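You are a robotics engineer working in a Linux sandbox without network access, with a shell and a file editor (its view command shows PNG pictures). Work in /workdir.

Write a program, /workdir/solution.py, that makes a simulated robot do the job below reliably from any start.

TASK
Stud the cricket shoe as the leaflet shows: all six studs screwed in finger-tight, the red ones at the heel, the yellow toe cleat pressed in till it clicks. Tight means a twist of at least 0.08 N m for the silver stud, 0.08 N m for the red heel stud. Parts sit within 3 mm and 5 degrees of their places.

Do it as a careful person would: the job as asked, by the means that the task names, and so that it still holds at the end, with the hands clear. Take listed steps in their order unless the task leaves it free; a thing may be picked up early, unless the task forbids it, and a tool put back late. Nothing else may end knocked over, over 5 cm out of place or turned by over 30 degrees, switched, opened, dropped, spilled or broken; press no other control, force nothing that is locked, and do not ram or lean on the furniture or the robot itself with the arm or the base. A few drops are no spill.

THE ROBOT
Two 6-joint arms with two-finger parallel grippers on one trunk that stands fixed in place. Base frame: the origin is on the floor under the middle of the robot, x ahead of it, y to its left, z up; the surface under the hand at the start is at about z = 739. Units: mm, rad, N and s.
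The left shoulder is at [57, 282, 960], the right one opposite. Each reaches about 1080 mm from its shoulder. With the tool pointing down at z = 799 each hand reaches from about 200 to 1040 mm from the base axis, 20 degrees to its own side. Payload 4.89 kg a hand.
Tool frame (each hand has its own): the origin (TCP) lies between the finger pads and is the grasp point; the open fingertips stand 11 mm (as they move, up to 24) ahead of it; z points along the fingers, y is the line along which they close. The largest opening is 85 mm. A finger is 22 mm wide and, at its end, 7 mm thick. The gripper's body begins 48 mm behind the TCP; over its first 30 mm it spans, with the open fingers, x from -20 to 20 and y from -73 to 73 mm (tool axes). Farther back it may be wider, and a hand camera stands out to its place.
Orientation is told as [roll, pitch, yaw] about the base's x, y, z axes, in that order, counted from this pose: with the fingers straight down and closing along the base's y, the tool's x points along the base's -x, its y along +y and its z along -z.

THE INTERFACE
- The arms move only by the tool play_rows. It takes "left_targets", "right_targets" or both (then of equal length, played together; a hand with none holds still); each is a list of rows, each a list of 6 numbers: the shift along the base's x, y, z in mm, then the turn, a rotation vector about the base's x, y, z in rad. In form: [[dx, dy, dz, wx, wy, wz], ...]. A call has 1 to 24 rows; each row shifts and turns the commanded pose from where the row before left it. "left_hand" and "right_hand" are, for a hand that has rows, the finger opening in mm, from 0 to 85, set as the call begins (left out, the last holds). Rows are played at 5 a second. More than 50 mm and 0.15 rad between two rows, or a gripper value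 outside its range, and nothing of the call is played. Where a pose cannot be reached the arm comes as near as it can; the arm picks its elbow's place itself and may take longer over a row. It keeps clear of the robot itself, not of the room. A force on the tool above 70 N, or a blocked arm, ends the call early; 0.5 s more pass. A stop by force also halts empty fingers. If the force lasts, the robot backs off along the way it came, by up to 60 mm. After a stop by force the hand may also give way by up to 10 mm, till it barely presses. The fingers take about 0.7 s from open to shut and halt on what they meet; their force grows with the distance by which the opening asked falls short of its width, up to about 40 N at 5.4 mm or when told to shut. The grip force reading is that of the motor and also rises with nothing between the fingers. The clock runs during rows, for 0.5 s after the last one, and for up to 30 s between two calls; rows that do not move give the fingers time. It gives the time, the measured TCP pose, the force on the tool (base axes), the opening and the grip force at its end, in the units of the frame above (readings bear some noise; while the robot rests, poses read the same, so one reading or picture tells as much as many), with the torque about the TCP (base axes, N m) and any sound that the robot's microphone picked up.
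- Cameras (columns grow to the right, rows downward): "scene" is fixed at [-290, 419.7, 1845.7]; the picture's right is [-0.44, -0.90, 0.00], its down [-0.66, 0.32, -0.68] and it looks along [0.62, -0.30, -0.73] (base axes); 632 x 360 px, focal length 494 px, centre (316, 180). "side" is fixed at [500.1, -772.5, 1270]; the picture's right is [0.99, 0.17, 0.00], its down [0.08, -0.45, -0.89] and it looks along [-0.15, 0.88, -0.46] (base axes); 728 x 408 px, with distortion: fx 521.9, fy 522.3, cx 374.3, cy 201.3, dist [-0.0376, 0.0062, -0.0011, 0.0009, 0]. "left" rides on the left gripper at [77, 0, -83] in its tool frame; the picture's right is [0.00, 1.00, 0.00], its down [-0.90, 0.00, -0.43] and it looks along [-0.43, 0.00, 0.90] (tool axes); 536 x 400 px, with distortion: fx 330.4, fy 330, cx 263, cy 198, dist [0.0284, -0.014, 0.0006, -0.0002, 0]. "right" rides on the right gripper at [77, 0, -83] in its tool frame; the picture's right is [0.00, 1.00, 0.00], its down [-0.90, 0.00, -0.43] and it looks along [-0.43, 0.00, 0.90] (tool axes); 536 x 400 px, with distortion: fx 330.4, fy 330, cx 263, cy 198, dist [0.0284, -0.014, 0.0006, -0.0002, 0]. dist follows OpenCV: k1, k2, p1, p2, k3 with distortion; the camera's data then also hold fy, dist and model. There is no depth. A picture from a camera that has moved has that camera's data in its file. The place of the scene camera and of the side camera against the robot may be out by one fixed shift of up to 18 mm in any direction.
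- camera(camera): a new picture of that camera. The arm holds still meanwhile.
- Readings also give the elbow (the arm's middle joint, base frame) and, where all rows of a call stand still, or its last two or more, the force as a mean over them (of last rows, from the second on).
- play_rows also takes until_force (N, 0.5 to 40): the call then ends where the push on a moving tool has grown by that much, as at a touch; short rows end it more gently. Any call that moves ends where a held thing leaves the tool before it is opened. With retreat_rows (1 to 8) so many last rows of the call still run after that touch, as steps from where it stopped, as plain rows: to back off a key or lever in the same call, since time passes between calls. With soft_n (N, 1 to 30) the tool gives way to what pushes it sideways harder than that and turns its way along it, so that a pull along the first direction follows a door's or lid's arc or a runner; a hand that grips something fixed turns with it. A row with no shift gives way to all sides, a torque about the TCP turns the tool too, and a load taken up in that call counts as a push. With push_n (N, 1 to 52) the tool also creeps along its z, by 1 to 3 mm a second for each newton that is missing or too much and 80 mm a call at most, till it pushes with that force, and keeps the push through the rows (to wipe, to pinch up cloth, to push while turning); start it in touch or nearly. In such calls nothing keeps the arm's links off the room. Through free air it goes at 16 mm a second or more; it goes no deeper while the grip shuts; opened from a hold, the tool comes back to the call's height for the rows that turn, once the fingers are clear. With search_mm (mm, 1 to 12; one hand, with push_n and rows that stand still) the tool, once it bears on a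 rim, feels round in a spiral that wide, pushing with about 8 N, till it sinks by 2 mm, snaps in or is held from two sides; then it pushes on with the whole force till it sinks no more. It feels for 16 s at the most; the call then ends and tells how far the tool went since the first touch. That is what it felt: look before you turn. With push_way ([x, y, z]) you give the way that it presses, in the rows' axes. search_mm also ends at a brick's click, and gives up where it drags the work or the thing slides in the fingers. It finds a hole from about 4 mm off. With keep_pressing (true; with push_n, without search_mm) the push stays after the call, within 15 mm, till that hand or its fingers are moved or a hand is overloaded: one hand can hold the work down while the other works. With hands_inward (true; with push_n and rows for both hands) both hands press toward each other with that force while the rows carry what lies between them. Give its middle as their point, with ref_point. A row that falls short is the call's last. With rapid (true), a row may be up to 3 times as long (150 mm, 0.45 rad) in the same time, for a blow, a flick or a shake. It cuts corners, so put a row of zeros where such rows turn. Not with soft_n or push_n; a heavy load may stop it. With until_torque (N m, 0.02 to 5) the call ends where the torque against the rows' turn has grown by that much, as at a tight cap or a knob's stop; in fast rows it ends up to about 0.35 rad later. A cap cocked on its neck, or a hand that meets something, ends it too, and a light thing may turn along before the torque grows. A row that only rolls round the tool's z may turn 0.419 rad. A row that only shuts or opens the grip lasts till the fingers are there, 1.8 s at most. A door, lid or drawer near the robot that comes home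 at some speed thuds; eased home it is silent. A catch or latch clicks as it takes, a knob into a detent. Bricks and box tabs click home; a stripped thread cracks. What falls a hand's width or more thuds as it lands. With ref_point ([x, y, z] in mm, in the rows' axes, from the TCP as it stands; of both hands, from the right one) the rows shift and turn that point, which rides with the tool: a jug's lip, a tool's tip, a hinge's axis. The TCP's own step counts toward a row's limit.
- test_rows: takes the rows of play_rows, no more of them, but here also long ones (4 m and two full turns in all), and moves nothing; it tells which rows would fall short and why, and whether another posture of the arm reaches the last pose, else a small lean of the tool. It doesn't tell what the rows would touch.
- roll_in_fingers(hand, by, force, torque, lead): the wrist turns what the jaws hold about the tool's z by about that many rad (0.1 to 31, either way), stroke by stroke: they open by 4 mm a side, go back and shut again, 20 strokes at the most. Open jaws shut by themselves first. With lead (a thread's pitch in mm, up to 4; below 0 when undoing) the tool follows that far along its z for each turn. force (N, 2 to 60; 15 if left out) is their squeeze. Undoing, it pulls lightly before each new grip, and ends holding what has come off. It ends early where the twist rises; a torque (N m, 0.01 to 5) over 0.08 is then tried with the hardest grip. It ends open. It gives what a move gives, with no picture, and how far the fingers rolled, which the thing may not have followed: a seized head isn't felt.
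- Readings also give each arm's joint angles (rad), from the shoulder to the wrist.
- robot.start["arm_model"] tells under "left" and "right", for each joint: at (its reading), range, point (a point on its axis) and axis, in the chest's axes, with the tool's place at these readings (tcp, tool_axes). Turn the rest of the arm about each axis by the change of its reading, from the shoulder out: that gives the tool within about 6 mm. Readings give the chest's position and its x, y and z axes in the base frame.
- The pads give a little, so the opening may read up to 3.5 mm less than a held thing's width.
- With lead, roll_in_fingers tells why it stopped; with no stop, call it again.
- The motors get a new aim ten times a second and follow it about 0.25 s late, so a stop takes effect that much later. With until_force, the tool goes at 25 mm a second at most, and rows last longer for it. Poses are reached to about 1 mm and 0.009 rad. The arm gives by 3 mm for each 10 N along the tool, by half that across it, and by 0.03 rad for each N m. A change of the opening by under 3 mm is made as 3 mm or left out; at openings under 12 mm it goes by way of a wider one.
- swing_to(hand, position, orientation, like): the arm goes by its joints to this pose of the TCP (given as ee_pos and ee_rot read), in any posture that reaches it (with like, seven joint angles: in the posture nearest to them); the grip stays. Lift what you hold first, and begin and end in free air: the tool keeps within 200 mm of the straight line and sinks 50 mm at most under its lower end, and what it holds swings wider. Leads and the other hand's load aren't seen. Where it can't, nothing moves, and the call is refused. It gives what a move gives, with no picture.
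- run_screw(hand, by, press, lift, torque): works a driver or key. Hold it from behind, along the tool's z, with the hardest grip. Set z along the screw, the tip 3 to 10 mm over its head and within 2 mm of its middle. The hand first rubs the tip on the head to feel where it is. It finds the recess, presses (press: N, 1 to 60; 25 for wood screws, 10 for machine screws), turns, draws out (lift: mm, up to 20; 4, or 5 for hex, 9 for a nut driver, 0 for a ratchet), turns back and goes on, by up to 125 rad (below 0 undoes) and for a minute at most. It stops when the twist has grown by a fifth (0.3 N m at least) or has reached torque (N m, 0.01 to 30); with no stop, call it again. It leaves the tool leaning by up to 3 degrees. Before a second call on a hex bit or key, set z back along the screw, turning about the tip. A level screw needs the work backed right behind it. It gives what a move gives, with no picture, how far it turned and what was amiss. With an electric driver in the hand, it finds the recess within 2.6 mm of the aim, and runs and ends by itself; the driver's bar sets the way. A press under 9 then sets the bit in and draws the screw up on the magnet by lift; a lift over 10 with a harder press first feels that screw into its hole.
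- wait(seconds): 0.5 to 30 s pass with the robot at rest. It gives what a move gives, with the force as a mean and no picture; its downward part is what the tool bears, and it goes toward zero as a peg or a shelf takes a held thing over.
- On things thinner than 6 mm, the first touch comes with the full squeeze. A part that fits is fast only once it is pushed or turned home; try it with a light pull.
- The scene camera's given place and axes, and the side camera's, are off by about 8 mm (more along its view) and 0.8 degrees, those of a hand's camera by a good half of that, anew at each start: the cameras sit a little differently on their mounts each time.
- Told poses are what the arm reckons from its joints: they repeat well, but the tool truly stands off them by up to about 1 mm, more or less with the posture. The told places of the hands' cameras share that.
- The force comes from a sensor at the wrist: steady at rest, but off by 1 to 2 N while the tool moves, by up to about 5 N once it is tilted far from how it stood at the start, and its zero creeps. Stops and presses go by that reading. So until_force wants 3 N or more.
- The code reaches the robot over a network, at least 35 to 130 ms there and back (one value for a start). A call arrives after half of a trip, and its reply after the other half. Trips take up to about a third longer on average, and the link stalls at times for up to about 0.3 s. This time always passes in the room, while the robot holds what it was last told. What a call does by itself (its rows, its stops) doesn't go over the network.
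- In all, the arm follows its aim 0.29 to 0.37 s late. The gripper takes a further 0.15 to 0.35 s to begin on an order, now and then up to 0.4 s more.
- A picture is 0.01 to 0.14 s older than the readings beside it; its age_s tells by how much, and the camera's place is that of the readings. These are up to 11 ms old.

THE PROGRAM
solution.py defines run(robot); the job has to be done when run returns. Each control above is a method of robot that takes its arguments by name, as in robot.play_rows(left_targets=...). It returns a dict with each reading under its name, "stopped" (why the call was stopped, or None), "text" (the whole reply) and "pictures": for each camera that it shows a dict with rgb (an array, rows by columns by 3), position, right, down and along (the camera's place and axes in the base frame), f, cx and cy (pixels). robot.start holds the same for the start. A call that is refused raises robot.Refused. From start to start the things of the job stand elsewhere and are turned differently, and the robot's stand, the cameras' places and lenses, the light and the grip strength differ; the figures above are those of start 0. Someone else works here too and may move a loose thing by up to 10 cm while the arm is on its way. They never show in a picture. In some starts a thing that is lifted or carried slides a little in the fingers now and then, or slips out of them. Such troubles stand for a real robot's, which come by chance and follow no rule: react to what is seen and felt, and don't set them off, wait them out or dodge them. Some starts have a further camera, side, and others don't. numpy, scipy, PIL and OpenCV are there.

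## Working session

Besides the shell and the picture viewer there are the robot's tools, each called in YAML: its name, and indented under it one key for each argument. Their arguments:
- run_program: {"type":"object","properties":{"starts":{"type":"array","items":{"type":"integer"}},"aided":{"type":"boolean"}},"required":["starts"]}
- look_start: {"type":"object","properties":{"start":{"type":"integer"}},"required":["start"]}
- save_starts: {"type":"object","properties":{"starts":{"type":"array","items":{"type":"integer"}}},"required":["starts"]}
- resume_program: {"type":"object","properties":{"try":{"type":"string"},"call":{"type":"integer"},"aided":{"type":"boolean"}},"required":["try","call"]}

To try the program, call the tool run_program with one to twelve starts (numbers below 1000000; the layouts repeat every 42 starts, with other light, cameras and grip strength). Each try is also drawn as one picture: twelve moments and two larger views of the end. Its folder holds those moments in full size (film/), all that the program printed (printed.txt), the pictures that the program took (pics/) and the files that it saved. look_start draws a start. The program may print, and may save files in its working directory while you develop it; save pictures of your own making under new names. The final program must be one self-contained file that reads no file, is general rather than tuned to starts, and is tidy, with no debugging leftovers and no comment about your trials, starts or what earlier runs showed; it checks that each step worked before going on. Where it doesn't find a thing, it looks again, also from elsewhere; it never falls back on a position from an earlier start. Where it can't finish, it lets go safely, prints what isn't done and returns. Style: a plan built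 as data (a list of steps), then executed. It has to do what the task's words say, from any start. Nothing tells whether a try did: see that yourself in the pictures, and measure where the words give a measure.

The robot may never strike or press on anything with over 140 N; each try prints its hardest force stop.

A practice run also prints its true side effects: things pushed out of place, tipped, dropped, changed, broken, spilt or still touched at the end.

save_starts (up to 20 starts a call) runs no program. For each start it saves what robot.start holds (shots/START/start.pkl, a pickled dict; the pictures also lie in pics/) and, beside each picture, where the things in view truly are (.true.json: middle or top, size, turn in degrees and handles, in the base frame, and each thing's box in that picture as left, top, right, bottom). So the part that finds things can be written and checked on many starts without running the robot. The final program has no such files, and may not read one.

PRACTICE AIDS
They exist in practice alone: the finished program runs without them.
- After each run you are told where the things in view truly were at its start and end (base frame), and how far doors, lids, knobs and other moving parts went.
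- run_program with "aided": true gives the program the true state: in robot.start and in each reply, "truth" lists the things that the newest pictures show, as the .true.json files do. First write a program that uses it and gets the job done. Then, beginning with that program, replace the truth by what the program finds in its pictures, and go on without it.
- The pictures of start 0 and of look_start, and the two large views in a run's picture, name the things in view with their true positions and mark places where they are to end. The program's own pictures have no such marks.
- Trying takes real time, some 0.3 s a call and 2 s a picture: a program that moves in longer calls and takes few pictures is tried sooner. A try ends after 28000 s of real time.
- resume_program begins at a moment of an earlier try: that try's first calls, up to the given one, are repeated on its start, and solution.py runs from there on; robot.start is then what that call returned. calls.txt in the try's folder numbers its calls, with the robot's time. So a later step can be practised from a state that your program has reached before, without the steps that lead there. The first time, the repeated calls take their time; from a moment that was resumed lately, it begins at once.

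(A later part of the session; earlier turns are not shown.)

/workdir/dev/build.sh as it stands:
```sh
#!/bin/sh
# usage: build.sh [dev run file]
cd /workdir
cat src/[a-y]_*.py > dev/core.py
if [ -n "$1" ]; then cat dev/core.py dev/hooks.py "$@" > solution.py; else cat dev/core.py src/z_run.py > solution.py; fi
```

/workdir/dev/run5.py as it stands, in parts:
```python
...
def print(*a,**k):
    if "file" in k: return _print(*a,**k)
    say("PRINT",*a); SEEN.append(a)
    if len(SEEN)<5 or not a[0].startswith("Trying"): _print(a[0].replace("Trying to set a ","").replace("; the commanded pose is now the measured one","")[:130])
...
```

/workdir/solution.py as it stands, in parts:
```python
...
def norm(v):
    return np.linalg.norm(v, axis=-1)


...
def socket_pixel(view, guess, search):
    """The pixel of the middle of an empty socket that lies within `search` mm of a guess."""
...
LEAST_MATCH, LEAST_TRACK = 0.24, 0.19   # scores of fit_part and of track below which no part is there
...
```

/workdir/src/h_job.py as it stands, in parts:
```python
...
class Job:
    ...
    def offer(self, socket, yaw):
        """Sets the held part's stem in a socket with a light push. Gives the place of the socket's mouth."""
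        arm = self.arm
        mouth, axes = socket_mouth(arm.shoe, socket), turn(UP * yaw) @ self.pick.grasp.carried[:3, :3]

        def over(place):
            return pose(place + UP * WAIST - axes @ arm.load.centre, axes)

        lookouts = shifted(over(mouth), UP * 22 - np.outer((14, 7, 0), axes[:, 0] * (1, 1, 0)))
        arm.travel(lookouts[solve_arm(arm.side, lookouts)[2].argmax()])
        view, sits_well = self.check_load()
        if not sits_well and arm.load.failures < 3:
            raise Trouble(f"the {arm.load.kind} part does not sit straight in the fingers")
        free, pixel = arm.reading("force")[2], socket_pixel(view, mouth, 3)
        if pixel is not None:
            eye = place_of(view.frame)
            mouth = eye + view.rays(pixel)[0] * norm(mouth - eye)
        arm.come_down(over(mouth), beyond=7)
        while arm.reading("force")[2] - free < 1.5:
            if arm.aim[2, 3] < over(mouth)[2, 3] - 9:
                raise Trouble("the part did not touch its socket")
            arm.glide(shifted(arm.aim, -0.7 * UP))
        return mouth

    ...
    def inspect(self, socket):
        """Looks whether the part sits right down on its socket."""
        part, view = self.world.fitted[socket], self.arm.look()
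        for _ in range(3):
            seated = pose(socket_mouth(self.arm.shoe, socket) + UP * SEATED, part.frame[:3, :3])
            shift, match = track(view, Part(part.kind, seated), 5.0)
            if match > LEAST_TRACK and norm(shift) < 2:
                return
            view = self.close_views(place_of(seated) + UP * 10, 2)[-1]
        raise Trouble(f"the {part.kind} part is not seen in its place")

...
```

```bash
cd /workdir && python - <<'EOF'
p='src/h_job.py'; s=open(p).read()
def sub(a,b):
    global s
    assert s.count(a)==1,a
    s=s.replace(a,b)
sub('if match > LEAST_TRACK and norm(shift) < 2:','if match > LEAST_TRACK and norm(shift) < 2.5:')
sub('socket_pixel(view, mouth, 3)','socket_pixel(view, mouth, 4)')
open(p,'w').write(s)
EOF
sh dev/build.sh && python dev/lint.py solution.py && cp solution.py dev/final_v7.py && diff solution.py dev/final_v6.py; python -c "
import random
random.seed(5)
for i in range(3): s=[random.randrange(130000,999999) for _ in range(12)]; print(s,[x%42 for x in s])"
```

```text
def run
long lines []
752,761d751
< def finger_offset(views):
<     """How far the open fingers seem to be from their place, going by the outline of their dark pads."""
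<     image = np.log(np.mean([view.rgb for view in views], axis=(0, 3)) + 20)
<     offsets = grid(*[np.arange(-6, 6.1, 0.4)] * 3)
<     outline = np.vstack([np.linspace(*ends, 5) for ends in FINGER_EDGES if ends[0, 1] == ends[1, 1]])
<     beside, on = (views[0].sample(image, apply(views[0].tool, outline * (1, spread, 1) + offsets[:, None]))
<                   for spread in (0.988, 1.012))
<     return offsets[(beside - on).sum(axis=1).argmax()]
< 
< 
796c786
<         edges = [finger_edge(views, ends) for ends in FINGER_EDGES + finger_offset(views)]
---
>         edges = [finger_edge(views, ends) for ends in FINGER_EDGES]
1796c1786
<         free, pixel = arm.reading("force")[2], socket_pixel(view, mouth, 4)
---
>         free, pixel = arm.reading("force")[2], socket_pixel(view, mouth, 3)
1865c1855
<             if match > LEAST_TRACK and norm(shift) < 2.5:
---
>             if match > LEAST_TRACK and norm(shift) < 2:
[783159, 397853, 907820, 505951, 963820, 853985, 905839, 813704, 685787, 160414, 618240, 943651] [27, 29, 32, 19, 4, 41, 25, 38, 11, 16, 0, 37]
[391150, 810499, 184372, 294470, 248705, 519853, 621854, 388550, 529253, 700174, 236927, 731820] [4, 25, 34, 8, 23, 19, 2, 8, 11, 34, 5, 12]
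[391442, 143751, 896701, 357257, 557977, 423058, 320920, 932921, 538354, 297357, 928936, 965869] [2, 27, 1, 5, 7, 34, 40, 17, 40, 39, 22, 37]
```

run_program:
  starts: [166307,892247,947374,861769,663924,684551,591070,512345,433217,177791,968402,305558]

```text
start 166307: the program ran to its end; ended at 1600 s after 710 calls; force stops 0; side effects: none; picture: runs/048_start166307/film.png
truly, at the start (base frame, mm): silver stud middle [283.0, 287.0, 758.0], turned 31.0 degrees; silver stud middle [300.0, 110.0, 758.0], turned 55.0 degrees; silver stud middle [292.0, -5.0, 758.0], turned -31.0 degrees; silver stud middle [303.0, -104.0, 758.0], turned -78.0 degrees; red heel stud middle [302.0, 214.0, 756.0], turned 7.0 degrees; red heel stud middle [421.0, -59.0, 756.0], turned 68.0 degrees; yellow toe cleat middle [270.0, 156.0, 756.0], turned 173.0 degrees; long air duct middle [550.0, 443.0, 809.0], turned -85.0 degrees; orange nozzle middle [423.0, 444.0, 792.0], turned -90.0 degrees; boot warmer base middle [488.0, 611.0, 776.0], turned -88.0 degrees; boot warmer leaflet middle [742.0, 621.0, 881.0], turned -88.0 degrees; long stud block middle [355.0, -55.0, 757.0], turned -88.0 degrees; short air duct middle [553.0, 373.0, 781.0], turned -85.0 degrees; stud leaflet middle [763.0, -21.0, 881.0], turned -90.0 degrees; short stud block middle [346.0, 175.0, 757.0], turned -88.0 degrees; orange nozzle middle [381.0, 367.0, 792.0], turned -90.0 degrees
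truly, at the end (base frame, mm): silver stud middle [528.0, 35.0, 925.0], turned 93.0 degrees; silver stud middle [471.0, -15.0, 925.0], turned 148.0 degrees; silver stud middle [525.0, -13.0, 925.0], turned 91.0 degrees; silver stud middle [467.0, 33.0, 925.0], turned -150.0 degrees; red heel stud middle [469.0, 150.0, 927.0], turned 43.0 degrees; red heel stud middle [515.0, 152.0, 927.0], turned -15.0 degrees; yellow toe cleat middle [499.0, -57.0, 924.0], turned 136.0 degrees; orange nozzle middle [423.0, 444.0, 792.0], turned -90.0 degrees; orange nozzle middle [381.0, 367.0, 792.0], turned -90.0 degrees; long air duct middle [550.0, 443.0, 809.0], turned -85.0 degrees; flat tread brush middle [360.0, -405.0, 768.0], turned -90.0 degrees; filter hood middle [326.0, 544.0, 759.0], turned -88.0 degrees; boot warmer base middle [488.0, 611.0, 776.0], turned -88.0 degrees
Trying to set a silver stud in the near ball socket: the left hand was stopped: stopped in row 17 (left hand): the held thing left the tool; the commanded pose is now the measured one.
The shoe is studded.

start 892247: the program ran to its end; ended at 1708 s after 769 calls; force stops 0; side effects: none; picture: runs/048_start892247/film.png
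truly, at the start (base frame, mm): silver stud middle [382.0, 9.0, 757.0], turned -86.0 degrees; silver stud middle [325.0, -309.0, 756.0], turned 40.0 degrees; silver stud middle [273.0, -231.0, 757.0], turned 108.0 degrees; silver stud middle [293.0, -328.0, 757.0], turned -109.0 degrees; red heel stud middle [336.0, -149.0, 756.0], turned 9.0 degrees; red heel stud middle [245.0, -276.0, 756.0], turned 82.0 degrees; yellow toe cleat middle [373.0, -113.0, 755.0], turned -77.0 degrees; orange nozzle middle [389.0, 158.0, 792.0], turned -94.0 degrees; long air duct middle [563.0, 222.0, 808.0], turned -89.0 degrees; orange nozzle middle [437.0, 231.0, 792.0], turned -94.0 degrees; short air duct middle [561.0, 152.0, 781.0], turned -89.0 degrees; black riser middle [395.0, -473.0, 769.0], turned -88.0 degrees; long stud block middle [418.0, -343.0, 757.0], turned -63.0 degrees; dark side brush middle [513.0, -512.0, 764.0], turned -92.0 degrees
truly, at the end (base frame, mm): silver stud middle [510.0, -184.0, 924.0], turned 137.0 degrees; silver stud middle [450.0, -230.0, 924.0], turned -51.0 degrees; silver stud middle [504.0, -232.0, 924.0], turned -107.0 degrees; silver stud middle [450.0, -182.0, 924.0], turned 135.0 degrees; red heel stud middle [461.0, -65.0, 927.0], turned -38.0 degrees; red heel stud middle [507.0, -67.0, 927.0], turned -95.0 degrees; yellow toe cleat middle [476.0, -272.0, 929.0], turned 179.0 degrees; charcoal filter middle [351.0, 459.0, 773.0], turned -88.0 degrees; black riser middle [395.0, -473.0, 769.0], turned -88.0 degrees
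Trying to set a silver stud in the far ball socket: the left hand was stopped: stopped in row 6 (left hand): the held thing left the tool; the commanded pose is now the measured one.
Trying to set a silver stud in the near front socket: the left hand was stopped: stopped in row 13 (left hand): the held thing left the tool; the commanded pose is now the measured one.
Trying to set a yellow cleat in the toe socket: the left hand was stopped: stopped in row 6 (left hand): the held thing left the tool; the commanded pose is now the measured one.
Trying to press home the toe cleat: the cleat did not click.
Trying to press home the toe cleat: the cleat did not click.
Trying to press home the toe cleat: the cleat did not click.
Not done: press home the toe cleat; inspect the toe cleat

start 947374: the program ran to its end; ended at 1697 s after 757 calls; force stops 0; side effects: none; picture: runs/048_start947374/film.png
truly, at the start (base frame, mm): silver stud middle [358.0, 114.0, 750.0], turned 19.0 degrees; silver stud middle [360.0, -28.0, 750.0], turned 136.0 degrees; silver stud middle [482.0, -128.0, 750.0], turned 21.0 degrees; silver stud middle [448.0, -224.0, 750.0], turned 5.0 degrees; red heel stud middle [347.0, 47.0, 748.0], turned -125.0 degrees; red heel stud middle [334.0, -135.0, 748.0], turned 148.0 degrees; yellow toe cleat middle [495.0, 15.0, 748.0], turned 140.0 degrees; orange nozzle middle [477.0, 247.0, 784.0], turned -96.0 degrees; orange nozzle middle [527.0, 319.0, 784.0], turned -96.0 degrees; long air duct middle [654.0, 305.0, 801.0], turned -91.0 degrees; long stud block middle [404.0, -169.0, 749.0], turned -94.0 degrees; black riser middle [460.0, -383.0, 762.0], turned -90.0 degrees; stud leaflet middle [791.0, -188.0, 873.0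], turned -88.0 degrees; short air duct middle [649.0, 235.0, 773.0], turned -91.0 degrees
truly, at the end (base frame, mm): silver stud middle [524.0, -142.0, 917.0], turned 20.0 degrees; silver stud middle [586.0, -99.0, 917.0], turned -155.0 degrees; silver stud middle [578.0, -146.0, 917.0], turned -35.0 degrees; silver stud middle [525.0, -94.0, 917.0], turned 142.0 degrees; red heel stud middle [540.0, 22.0, 919.0], turned -88.0 degrees; red heel stud middle [586.0, 19.0, 919.0], turned -85.0 degrees; yellow toe cleat middle [547.0, -187.0, 916.0], turned -101.0 degrees; flat tread brush middle [370.0, -517.0, 760.0], turned -96.0 degrees; charcoal filter middle [450.0, 550.0, 765.0], turned -90.0 degrees
Trying to set a silver stud in the far ball socket: the left hand was stopped: stopped in row 22 (left hand): the held thing left the tool; the commanded pose is now the measured one.
Trying to set a yellow cleat in the toe socket: the left hand was stopped: stopped in row 19 (left hand): the held thing left the tool; the commanded pose is now the measured one.
The shoe is studded.

start 861769: the program ran to its end; ended at 1430 s after 641 calls; force stops 0; side effects: none; picture: runs/048_start861769/film.png
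truly, at the start (base frame, mm): silver stud middle [401.0, 214.0, 759.0], turned 164.0 degrees; silver stud middle [472.0, -27.0, 759.0], turned 49.0 degrees; silver stud middle [358.0, -77.0, 759.0], turned -11.0 degrees; silver stud middle [308.0, -117.0, 759.0], turned 1.0 degrees; red heel stud middle [347.0, 101.0, 757.0], turned -18.0 degrees; red heel stud middle [571.0, -187.0, 760.0], turned 12.0 degrees; yellow toe cleat middle [387.0, -32.0, 757.0], turned -140.0 degrees; orange nozzle middle [468.0, 300.0, 794.0], turned -96.0 degrees; orange nozzle middle [518.0, 372.0, 794.0], turned -96.0 degrees; long air duct middle [644.0, 358.0, 810.0], turned -91.0 degrees; long stud block middle [524.0, -179.0, 759.0], turned -115.0 degrees
truly, at the end (base frame, mm): silver stud middle [577.0, -45.0, 926.0], turned -89.0 degrees; silver stud middle [517.0, -41.0, 926.0], turned -154.0 degrees; silver stud middle [569.0, -93.0, 926.0], turned 25.0 degrees; silver stud middle [515.0, -89.0, 926.0], turned -98.0 degrees; red heel stud middle [577.0, 72.0, 928.0], turned 37.0 degrees; red heel stud middle [531.0, 75.0, 928.0], turned -141.0 degrees; yellow toe cleat middle [538.0, -134.0, 925.0], turned 103.0 degrees; flat tread brush middle [362.0, -465.0, 770.0], turned -96.0 degrees; filter hood middle [432.0, 483.0, 760.0], turned -94.0 degrees; charcoal filter middle [440.0, 603.0, 775.0], turned -90.0 degrees; orange nozzle middle [518.0, 372.0, 794.0], turned -96.0 degrees
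Trying to set a silver stud in the far front socket: no silver part is where one was seen.
The shoe is studded.

start 663924: the program ran to its end; ended at 1392 s after 632 calls; force stops 0; side effects: none; picture: runs/048_start663924/film.png
truly, at the start (base frame, mm): silver stud middle [369.0, 152.0, 751.0], turned -143.0 degrees; silver stud middle [319.0, -96.0, 751.0], turned 122.0 degrees; silver stud middle [384.0, -148.0, 763.0], turned -62.0 degrees; silver stud middle [357.0, -301.0, 751.0], turned 60.0 degrees; red heel stud middle [381.0, 45.0, 749.0], turned -155.0 degrees; red heel stud middle [385.0, -230.0, 749.0], turned -111.0 degrees; yellow toe cleat middle [296.0, 13.0, 749.0], turned -166.0 degrees; long air duct middle [568.0, 318.0, 802.0], turned -91.0 degrees; orange nozzle middle [442.0, 331.0, 785.0], turned -96.0 degrees; orange nozzle middle [392.0, 259.0, 785.0], turned -96.0 degrees; short air duct middle [564.0, 248.0, 774.0], turned -91.0 degrees; stud leaflet middle [750.0, -2.0, 874.0], turned -98.0 degrees
truly, at the end (base frame, mm): silver stud middle [443.0, -82.0, 918.0], turned -99.0 degrees; silver stud middle [442.0, -130.0, 918.0], turned -102.0 degrees; silver stud middle [496.0, -133.0, 918.0], turned 81.0 degrees; silver stud middle [504.0, -86.0, 918.0], turned -98.0 degrees; red heel stud middle [503.0, 31.0, 920.0], turned -87.0 degrees; red heel stud middle [457.0, 34.0, 920.0], turned 91.0 degrees; yellow toe cleat middle [465.0, -175.0, 917.0], turned 85.0 degrees; charcoal filter middle [363.0, 561.0, 766.0], turned -90.0 degrees
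The shoe is studded.

start 684551: the program ran to its end; ended at 1832 s after 1040 calls; force stops 0; side effects: none; picture: runs/048_start684551/film.png
truly, at the start (base frame, mm): silver stud middle [695.0, 140.0, 751.0], turned -97.0 degrees; silver stud middle [717.0, -139.0, 751.0], turned -59.0 degrees; silver stud middle [682.0, -155.0, 751.0], turned 59.0 degrees; silver stud middle [710.0, -243.0, 751.0], turned -169.0 degrees; red heel stud middle [675.0, 97.0, 749.0], turned 55.0 degrees; red heel stud middle [813.0, -198.0, 749.0], turned 58.0 degrees; yellow toe cleat middle [677.0, -50.0, 749.0], turned -29.0 degrees
truly, at the end (base frame, mm): silver stud middle [924.0, -85.0, 918.0], turned 19.0 degrees; silver stud middle [863.0, -88.0, 918.0], turned 132.0 degrees; silver stud middle [867.0, -136.0, 918.0], turned -51.0 degrees; silver stud middle [921.0, -134.0, 918.0], turned -73.0 degrees; red heel stud middle [910.0, 31.0, 920.0], turned 155.0 degrees; red heel stud middle [864.0, 29.0, 920.0], turned -92.0 degrees; yellow toe cleat middle [895.0, -178.0, 917.0], turned -161.0 degrees
Trying to set a silver stud in the far front socket: the silver part is not seen in front of the fingers.
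Trying to set a silver stud in the near front socket: no silver part is where one was seen.
The shoe is studded.

start 591070: the program ran to its end; ended at 1489 s after 667 calls; force stops 0; side effects: none; picture: runs/048_start591070/film.png
truly, at the start (base frame, mm): silver stud middle [338.0, 259.0, 752.0], turned -113.0 degrees; silver stud middle [287.0, -21.0, 752.0], turned 66.0 degrees; silver stud middle [270.0, -74.0, 752.0], turned -16.0 degrees; silver stud middle [401.0, -141.0, 752.0], turned 66.0 degrees; red heel stud middle [381.0, 131.0, 751.0], turned -99.0 degrees; red heel stud middle [276.0, -112.0, 751.0], turned 59.0 degrees; yellow toe cleat middle [243.0, 110.0, 750.0], turned -175.0 degrees; long air duct middle [529.0, 410.0, 803.0], turned -84.0 degrees; short air duct middle [533.0, 340.0, 776.0], turned -84.0 degrees; stud leaflet middle [668.0, 31.0, 875.0], turned -99.0 degrees; orange nozzle middle [402.0, 409.0, 787.0], turned -89.0 degrees; boot warmer leaflet middle [719.0, 590.0, 875.0], turned -87.0 degrees; orange nozzle middle [361.0, 332.0, 787.0], turned -89.0 degrees; long stud block middle [339.0, -90.0, 752.0], turned -87.0 degrees; boot warmer base middle [466.0, 577.0, 771.0], turned -87.0 degrees
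truly, at the end (base frame, mm): silver stud middle [454.0, -49.0, 919.0], turned -91.0 degrees; silver stud middle [449.0, -1.0, 919.0], turned 28.0 degrees; silver stud middle [508.0, -46.0, 919.0], turned 26.0 degrees; silver stud middle [510.0, 2.0, 919.0], turned -89.0 degrees; red heel stud middle [451.0, 116.0, 922.0], turned -38.0 degrees; red heel stud middle [497.0, 118.0, 922.0], turned 100.0 degrees; yellow toe cleat middle [482.0, -91.0, 919.0], turned -148.0 degrees; orange nozzle middle [402.0, 409.0, 787.0], turned -89.0 degrees; long air duct middle [529.0, 410.0, 803.0], turned -84.0 degrees; boot warmer base middle [466.0, 577.0, 771.0], turned -87.0 degrees; flat tread brush middle [346.0, -440.0, 763.0], turned -89.0 degrees; orange nozzle middle [361.0, 332.0, 787.0], turned -89.0 degrees
Trying to set a silver stud in the far ball socket: the fingers missed the silver part.
Trying to set a silver stud in the near front socket: no silver part is where one was seen.
The shoe is studded.

start 512345: the program ran to its end; ended at 1325 s after 588 calls; force stops 0; side effects: none; picture: runs/048_start512345/film.png
truly, at the start (base frame, mm): silver stud middle [283.0, 287.0, 755.0], turned 31.0 degrees; silver stud middle [300.0, 110.0, 755.0], turned 55.0 degrees; silver stud middle [292.0, -5.0, 755.0], turned -31.0 degrees; silver stud middle [303.0, -104.0, 755.0], turned -78.0 degrees; red heel stud middle [302.0, 214.0, 753.0], turned 7.0 degrees; red heel stud middle [421.0, -59.0, 753.0], turned 68.0 degrees; yellow toe cleat middle [270.0, 156.0, 753.0], turned 173.0 degrees; long air duct middle [550.0, 443.0, 806.0], turned -85.0 degrees; boot warmer base middle [488.0, 611.0, 773.0], turned -88.0 degrees;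 orange nozzle middle [423.0, 444.0, 789.0], turned -90.0 degrees; boot warmer leaflet middle [742.0, 621.0, 878.0], turned -88.0 degrees; short air duct middle [553.0, 373.0, 778.0], turned -85.0 degrees; orange nozzle middle [381.0, 367.0, 789.0], turned -90.0 degrees; filter hood middle [326.0, 544.0, 756.0], turned -88.0 degrees; long stud block middle [355.0, -55.0, 754.0], turned -88.0 degrees
truly, at the end (base frame, mm): silver stud middle [528.0, 35.0, 922.0], turned 92.0 degrees; silver stud middle [471.0, -15.0, 922.0], turned -34.0 degrees; silver stud middle [525.0, -13.0, 922.0], turned 89.0 degrees; silver stud middle [467.0, 33.0, 922.0], turned 30.0 degrees; red heel stud middle [469.0, 150.0, 924.0], turned 42.0 degrees; red heel stud middle [515.0, 152.0, 924.0], turned -80.0 degrees; yellow toe cleat middle [499.0, -57.0, 921.0], turned 143.0 degrees; orange nozzle middle [423.0, 444.0, 789.0], turned -90.0 degrees; orange nozzle middle [381.0, 367.0, 789.0], turned -90.0 degrees; long air duct middle [550.0, 443.0, 806.0], turned -85.0 degrees; flat tread brush middle [360.0, -405.0, 765.0], turned -90.0 degrees; filter hood middle [326.0, 544.0, 756.0], turned -88.0 degrees
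The shoe is studded.

start 433217: the program ran to its end; ended at 1465 s after 665 calls; force stops 0; side effects: none; picture: runs/048_start433217/film.png
truly, at the start (base frame, mm): silver stud middle [283.0, 287.0, 751.0], turned 31.0 degrees; silver stud middle [300.0, 110.0, 751.0], turned 55.0 degrees; silver stud middle [292.0, -5.0, 751.0], turned -31.0 degrees; silver stud middle [303.0, -104.0, 751.0], turned -78.0 degrees; red heel stud middle [302.0, 214.0, 749.0], turned 7.0 degrees; red heel stud middle [421.0, -59.0, 749.0], turned 68.0 degrees; yellow toe cleat middle [270.0, 156.0, 748.0], turned 173.0 degrees; long air duct middle [550.0, 443.0, 801.0], turned -85.0 degrees; boot warmer leaflet middle [742.0, 621.0, 874.0], turned -88.0 degrees; long stud block middle [355.0, -55.0, 750.0], turned -88.0 degrees; orange nozzle middle [423.0, 444.0, 785.0], turned -90.0 degrees; short air duct middle [553.0, 373.0, 774.0], turned -85.0 degrees; boot warmer base middle [488.0, 611.0, 769.0], turned -88.0 degrees; short stud block middle [346.0, 175.0, 750.0], turned -88.0 degrees; stud leaflet middle [763.0, -21.0, 874.0], turned -90.0 degrees; orange nozzle middle [381.0, 367.0, 785.0], turned -90.0 degrees
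truly, at the end (base frame, mm): silver stud middle [528.0, 35.0, 917.0], turned 94.0 degrees; silver stud middle [467.0, 33.0, 917.0], turned 150.0 degrees; silver stud middle [525.0, -13.0, 917.0], turned 90.0 degrees; silver stud middle [471.0, -15.0, 917.0], turned -152.0 degrees; red heel stud middle [469.0, 150.0, 920.0], turned 162.0 degrees; red heel stud middle [515.0, 152.0, 920.0], turned -15.0 degrees; yellow toe cleat middle [499.0, -57.0, 917.0], turned 103.0 degrees; orange nozzle middle [423.0, 444.0, 785.0], turned -90.0 degrees; orange nozzle middle [381.0, 367.0, 785.0], turned -90.0 degrees; long air duct middle [550.0, 443.0, 801.0], turned -85.0 degrees
Trying to set a silver stud in the near ball socket: the fingers missed the silver part.
Trying to set a silver stud in the near front socket: no silver part is where one was seen.
The shoe is studded.

start 177791: the program ran to its end; ended at 1606 s after 765 calls; force stops 0; side effects: none; picture: runs/048_start177791/film.png
truly, at the start (base frame, mm): silver stud middle [729.0, 215.0, 751.0], turned 55.0 degrees; silver stud middle [635.0, -64.0, 751.0], turned -169.0 degrees; silver stud middle [653.0, -196.0, 751.0], turned -87.0 degrees; silver stud middle [642.0, -265.0, 751.0], turned 6.0 degrees; red heel stud middle [666.0, 119.0, 749.0], turned -176.0 degrees; red heel stud middle [610.0, -222.0, 749.0], turned -22.0 degrees; yellow toe cleat middle [778.0, 43.0, 749.0], turned -69.0 degrees
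truly, at the end (base frame, mm): silver stud middle [822.0, -113.0, 917.0], turned -48.0 degrees; silver stud middle [885.0, -71.0, 917.0], turned -7.0 degrees; silver stud middle [825.0, -65.0, 917.0], turned 75.0 degrees; silver stud middle [875.0, -118.0, 917.0], turned -108.0 degrees; red heel stud middle [843.0, 51.0, 920.0], turned 162.0 degrees; red heel stud middle [889.0, 46.0, 920.0], turned -115.0 degrees; yellow toe cleat middle [843.0, -158.0, 917.0], turned 140.0 degrees
Trying to set a silver stud in the near front socket: the right hand was stopped: stopped in row 5 (right hand): the held thing left the tool; the commanded pose is now the measured one.
Trying to set a red stud in the far heel socket: the left hand was stopped: stopped in row 19 (left hand): the held thing left the tool; the commanded pose is now the measured one.
The shoe is studded.

start 968402: the program ran to its end; ended at 1409 s after 657 calls; force stops 0; side effects: none; picture: runs/048_start968402/film.png
truly, at the start (base frame, mm): silver stud middle [720.0, 142.0, 755.0], turned -96.0 degrees; silver stud middle [648.0, -51.0, 755.0], turned 149.0 degrees; silver stud middle [708.0, -124.0, 753.0], turned -90.0 degrees; silver stud middle [619.0, -255.0, 753.0], turned 100.0 degrees; red heel stud middle [741.0, 99.0, 753.0], turned -119.0 degrees; red heel stud middle [750.0, -159.0, 753.0], turned -175.0 degrees; yellow toe cleat middle [733.0, 1.0, 753.0], turned 141.0 degrees; orange clamp knob middle [687.0, -376.0, 754.0], turned -85.0 degrees; long stud block middle [665.0, -169.0, 754.0], turned -70.0 degrees; black riser middle [776.0, -358.0, 767.0], turned -81.0 degrees; flat tread brush middle [709.0, -504.0, 765.0], turned -87.0 degrees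; dark side brush middle [898.0, -382.0, 761.0], turned -85.0 degrees
truly, at the end (base frame, mm): silver stud middle [854.0, -105.0, 921.0], turned 72.0 degrees; silver stud middle [800.0, -110.0, 921.0], turned 12.0 degrees; silver stud middle [794.0, -62.0, 921.0], turned -118.0 degrees; silver stud middle [855.0, -56.0, 921.0], turned 14.0 degrees; red heel stud middle [790.0, 55.0, 924.0], turned -36.0 degrees; red heel stud middle [836.0, 59.0, 924.0], turned -142.0 degrees; yellow toe cleat middle [830.0, -150.0, 921.0], turned -149.0 degrees
Trying to set a red stud in the near heel socket: no red part is where one was seen.
The shoe is studded.

start 305558: the program ran to its end; ended at 1420 s after 625 calls; force stops 0; side effects: none; picture: runs/048_start305558/film.png
truly, at the start (base frame, mm): silver stud middle [720.0, 142.0, 741.0], turned -96.0 degrees; silver stud middle [648.0, -51.0, 741.0], turned 149.0 degrees; silver stud middle [708.0, -124.0, 740.0], turned -90.0 degrees; silver stud middle [619.0, -255.0, 740.0], turned 100.0 degrees; red heel stud middle [741.0, 99.0, 739.0], turned -119.0 degrees; red heel stud middle [750.0, -159.0, 739.0], turned -175.0 degrees; yellow toe cleat middle [733.0, 1.0, 739.0], turned 141.0 degrees; orange nozzle middle [692.0, 268.0, 775.0], turned -87.0 degrees; orange nozzle middle [730.0, 346.0, 775.0], turned -87.0 degrees; filter hood middle [628.0, 442.0, 742.0], turned -85.0 degrees; long air duct middle [857.0, 352.0, 792.0], turned -82.0 degrees; long stud block middle [665.0, -169.0, 740.0], turned -70.0 degrees; short air duct middle [863.0, 283.0, 764.0], turned -82.0 degrees; short stud block middle [666.0, 74.0, 740.0], turned -85.0 degrees; orange clamp knob middle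 [687.0, -376.0, 740.0], turned -85.0 degrees; boot warmer base middle [787.0, 517.0, 759.0], turned -85.0 degrees
truly, at the end (base frame, mm): silver stud middle [854.0, -105.0, 908.0], turned 71.0 degrees; silver stud middle [800.0, -110.0, 908.0], turned 12.0 degrees; silver stud middle [794.0, -62.0, 908.0], turned -37.0 degrees; silver stud middle [855.0, -56.0, 908.0], turned 15.0 degrees; red heel stud middle [790.0, 55.0, 910.0], turned -35.0 degrees; red heel stud middle [836.0, 59.0, 910.0], turned -83.0 degrees; yellow toe cleat middle [830.0, -150.0, 907.0], turned -20.0 degrees
The shoe is studded.
```

```bash
cd /workdir && ls && ls runs | tail -15 && cat runs/048_start892247/printed.txt && tail -60 runs/048_start892247/calls.txt && ls runs/048_start892247/pics | tail -20
```

```text
dev
pics
runs
sets
shots
solution.py
src
start0
046_start830852
046_start854807
046_start886122
048_start166307
048_start177791
048_start305558
048_start433217
048_start512345
048_start591070
048_start663924
048_start684551
048_start861769
048_start892247
048_start947374
048_start968402
Trying to set a silver stud in the far ball socket: the left hand was stopped: stopped in row 6 (left hand): the held thing left the tool; the commanded pose is now the measured one.
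Trying to set a silver stud in the near front socket: the left hand was stopped: stopped in row 13 (left hand): the held thing left the tool; the commanded pose is now the measured one.
Trying to set a yellow cleat in the toe socket: the left hand was stopped: stopped in row 6 (left hand): the held thing left the tool; the commanded pose is now the measured one.
Trying to press home the toe cleat: the cleat did not click.
Trying to press home the toe cleat: the cleat did not click.
Trying to press home the toe cleat: the cleat did not click.
Not done: press home the toe cleat; inspect the toe cleat
710 1609.0 s camera
711 1610.8 s play_rows
712 1614.7 s play_rows
713 1615.8 s play_rows
714 1617.1 s play_rows
715 1618.6 s play_rows
716 1619.9 s play_rows
717 1621.8 s play_rows
718 1623.2 s play_rows
719 1624.3 s play_rows
720 1626.6 s play_rows
721 1628.6 s play_rows
722 1630.1 s play_rows
723 1631.6 s play_rows
724 1633.1 s play_rows
725 1634.7 s play_rows
726 1636.2 s play_rows
727 1637.7 s play_rows
728 1639.2 s play_rows
729 1640.7 s play_rows
730 1642.2 s play_rows
731 1643.7 s play_rows
732 1646.4 s play_rows
733 1648.3 s play_rows
734 1649.9 s play_rows
735 1651.2 s play_rows
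736 1652.3 s play_rows
737 1654.6 s play_rows
738 1656.5 s play_rows
739 1658.0 s play_rows
740 1659.6 s play_rows
741 1661.1 s play_rows
742 1662.6 s play_rows
743 1664.1 s play_rows
744 1665.6 s play_rows
745 1667.1 s play_rows
746 1668.6 s play_rows
747 1670.1 s play_rows
748 1671.7 s play_rows
749 1674.4 s play_rows
750 1676.3 s play_rows
751 1677.8 s play_rows
752 1679.1 s play_rows
753 1680.2 s play_rows
754 1682.5 s play_rows
755 1684.6 s play_rows
756 1686.1 s play_rows
757 1687.7 s play_rows
758 1689.2 s play_rows
759 1690.7 s play_rows
760 1692.2 s play_rows
761 1693.7 s play_rows
762 1695.2 s play_rows
763 1696.7 s play_rows
764 1698.2 s play_rows
765 1699.8 s play_rows
766 1702.5 s play_rows
767 1704.4 s play_rows
768 1705.7 s play_rows
769 1708.2 s play_rows
736_right.json
736_right.png
738_right.json
738_right.png
740_right.json
740_right.png
744_left.json
744_left.png
750_left.json
750_left.png
757_left.json
757_left.png
759_left.json
759_left.png
761_left.json
761_left.png
765_right.json
765_right.png
771_right.json
771_right.png
```

```bash
cd /workdir && wc -l src/* solution.py && cat src/g_fasten.py
```

```text
   261 src/a_base.py
   433 src/b_world.py
   105 src/c_shoe.py
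   184 src/d_survey.py
   194 src/e_pose.py
   246 src/f_plan.py
   145 src/g_fasten.py
   304 src/h_job.py
    38 src/z_run.py
  1910 solution.py
  3820 total


# ---------------------------------------------------------------- screwing and pressing

LEAD = 0.8 / (2 * np.pi)    # how far a stud sinks for each rad
THREAD_ANGLE = 12 * np.pi   # a stud is home after about so much
MOST_STROKES = 60
TIGHT = 0.13                # N m: the twist that is asked for, with a margin
SEATING_TWIST = 0.21        # N m: more than the drag of the thread's last stretch
HARDEST_PRESS = 55.0        # N


class Screwing:
    """Turns the held stud, whose stem stands in its socket, clockwise till it is tight."""

    def __init__(self, arm, mouth, span, height):
        self.arm, self.span = arm, span
        self.height = height    # of the tool over the tip of the stem, with the hold as planned
        self.mouth = mouth + (place_of(arm.tool @ arm.load.frame) - mouth) * (0.5, 0.5, 0)
        self.start = pose(np.r_[arm.tool[:2, 3], arm.aim[2, 3]] - self.mouth, arm.aim[:3, :3])
        self.earlier = 0.0      # how far the stud was turned before this stroke

    @property
    def angle(self):
        """How far the hand is turned from the start of its stroke."""
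        return (0.3 - turn_between(self.start, self.arm.aim)[2]) % (2 * np.pi) - 0.3

    @property
    def turned(self):
        return self.earlier + self.angle

    @property
    def quick(self):
        """The turn in a row while the thread runs free; less where a leaning hand swings wide."""
        return 0.4 - 0.4 * norm(self.start[:2, 2])

    def turn(self, by, step, **options):
        angles = self.angle + np.linspace(0, by, int(abs(by) / step) + 2)[1:]
        sunk = LEAD * np.clip(self.earlier + angles, self.turned, THREAD_ANGLE + 2)
        return self.arm.follow(yawed(self.mouth - np.outer(sunk, UP), -angles) @ self.start,
                               rapid=step > ROW_TURN, **options)

    def shut(self):
        if self.arm.grip(0) < EMPTY:
            raise Trouble("the stud is gone from its socket")

    def reach_back(self):
        """Lets go, turns back by whole flats and takes hold again."""
        back = (self.angle + 0.05) // (np.pi / 3) * np.pi / 3
        self.arm.grip(STROKE_OPENING)
        self.turn(-back, self.quick)
        self.earlier += back
        self.shut()

    def mend_hold(self):
        """Takes hold anew, lower down, if the stud has slid toward the fingertips or out of them."""
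        slid = self.arm.tool[2, 3] - (self.mouth[2] + self.height - LEAD * self.turned)
        if slid > 1.5 or not EMPTY < self.arm.opening < STROKE_OPENING - 4:
            self.start[2, 3] = min(self.start[2, 3], self.height)
            self.reach_back()

    def holds(self):
        """Tries with a light pull whether the thread has taken."""
        arm, aim = self.arm, self.arm.aim
        arm.follow([aim] * 2)
        force, height = arm.reading("mean force")[2], arm.tool[2, 3]
        arm.follow([shifted(aim, UP * (height - aim[2, 3] + lift)) for lift in (0, 1, 2, 3, 3, 3, 3)])
        pull, rise = force - arm.reading("mean force")[2], arm.tool[2, 3] - height
        arm.glide(aim, 1.5)
        return pull > 3.5 and rise < 0.8

    def twist(self):
        """Gives the stud a last nudge and lets go; measures the twist that this takes off the wrist."""
        self.turn(0.03, 0.05)
        held = self.arm.feel(self.mouth)
        self.arm.grip(STROKE_OPENING)
        return held - self.arm.feel(self.mouth)

    def begin(self):
        """Starts the thread; where it doesn't take, turns back and bears down a little more."""
        for _ in range(4):
            self.mend_hold()
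            self.turn(min(self.span, 2 * np.pi / 3) - self.angle, 0.12, until_torque=0.2)
            if self.arm.opening > EMPTY:
                if self.holds():
                    return
                self.turn(-self.angle, 0.12)
                self.start[2, 3] -= 0.6
        raise Trouble("the stud's thread did not take")

    def finish(self):
        for _ in range(MOST_STROKES):
            if self.turned > 1.5 * THREAD_ANGLE:
                break
            self.mend_hold()
            if self.angle > self.span - 0.04:
                self.reach_back()
            free = THREAD_ANGLE - 1.0 - self.turned
            by, step = (free, self.quick) if free > 0.1 else (np.inf, 0.04)
            if self.turn(min(self.span - self.angle, by), step, until_torque=0.15):
                if self.twist() > (TIGHT if self.turned > THREAD_ANGLE + 0.15 else SEATING_TWIST):
                    return self.arm.release()
                self.shut()
        raise Trouble("the stud does not get tight")


class Pressing:
    """Presses the held cleat, whose stem stands in its socket, home."""

    def __init__(self, arm, mouth):
        self.arm, self.mouth = arm, mouth
        arm.body.sounds = ""

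    @property
    def clicked(self):
        return any(sound in self.arm.body.sounds for sound in ("snap", "click"))

    def begin(self):
        """Pushes the stem in as far as it goes easily, and lets go."""
        arm, aim = self.arm, self.arm.aim
        arm.glide(shifted(aim, -2 * UP), 1.0)
        sunk = WAIST - (place_of(arm.tool @ arm.load.frame) - self.mouth)[2]
        arm.glide(shifted(aim, UP), 1.0)
        if sunk < 1.5 and not self.clicked:
            raise Trouble("the cleat's stem is not in its socket")
        arm.release()

    def finish(self):
        """Pushes straight down on the cleat with the shut fingertips, harder and harder till it clicks."""
        arm = self.arm
        touch = fingertips_on(self.mouth + UP * (SHAPES["yellow"].pieces[-1, 1] - WAIST + SEATED), arm.aim[:3, :3])
        arm.grip(0)
        arm.travel(backed(touch))
        free = arm.reading("force")
        arm.come_down(touch, beyond=3)
        for _ in range(20):
            push = arm.reading("force") - free
            arm.glide(shifted(arm.aim, push * (0.15, 0.15, 0) - 2.5 * UP), 1.0)
            if self.clicked and push[2] > 8 or push[2] > HARDEST_PRESS - 8:
                break
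        arm.glide(shifted(touch, UP), 2.5)
        arm.withdraw()
        arm.grip(STROKE_OPENING)
        if not self.clicked:
            raise Trouble("the cleat did not click")
```

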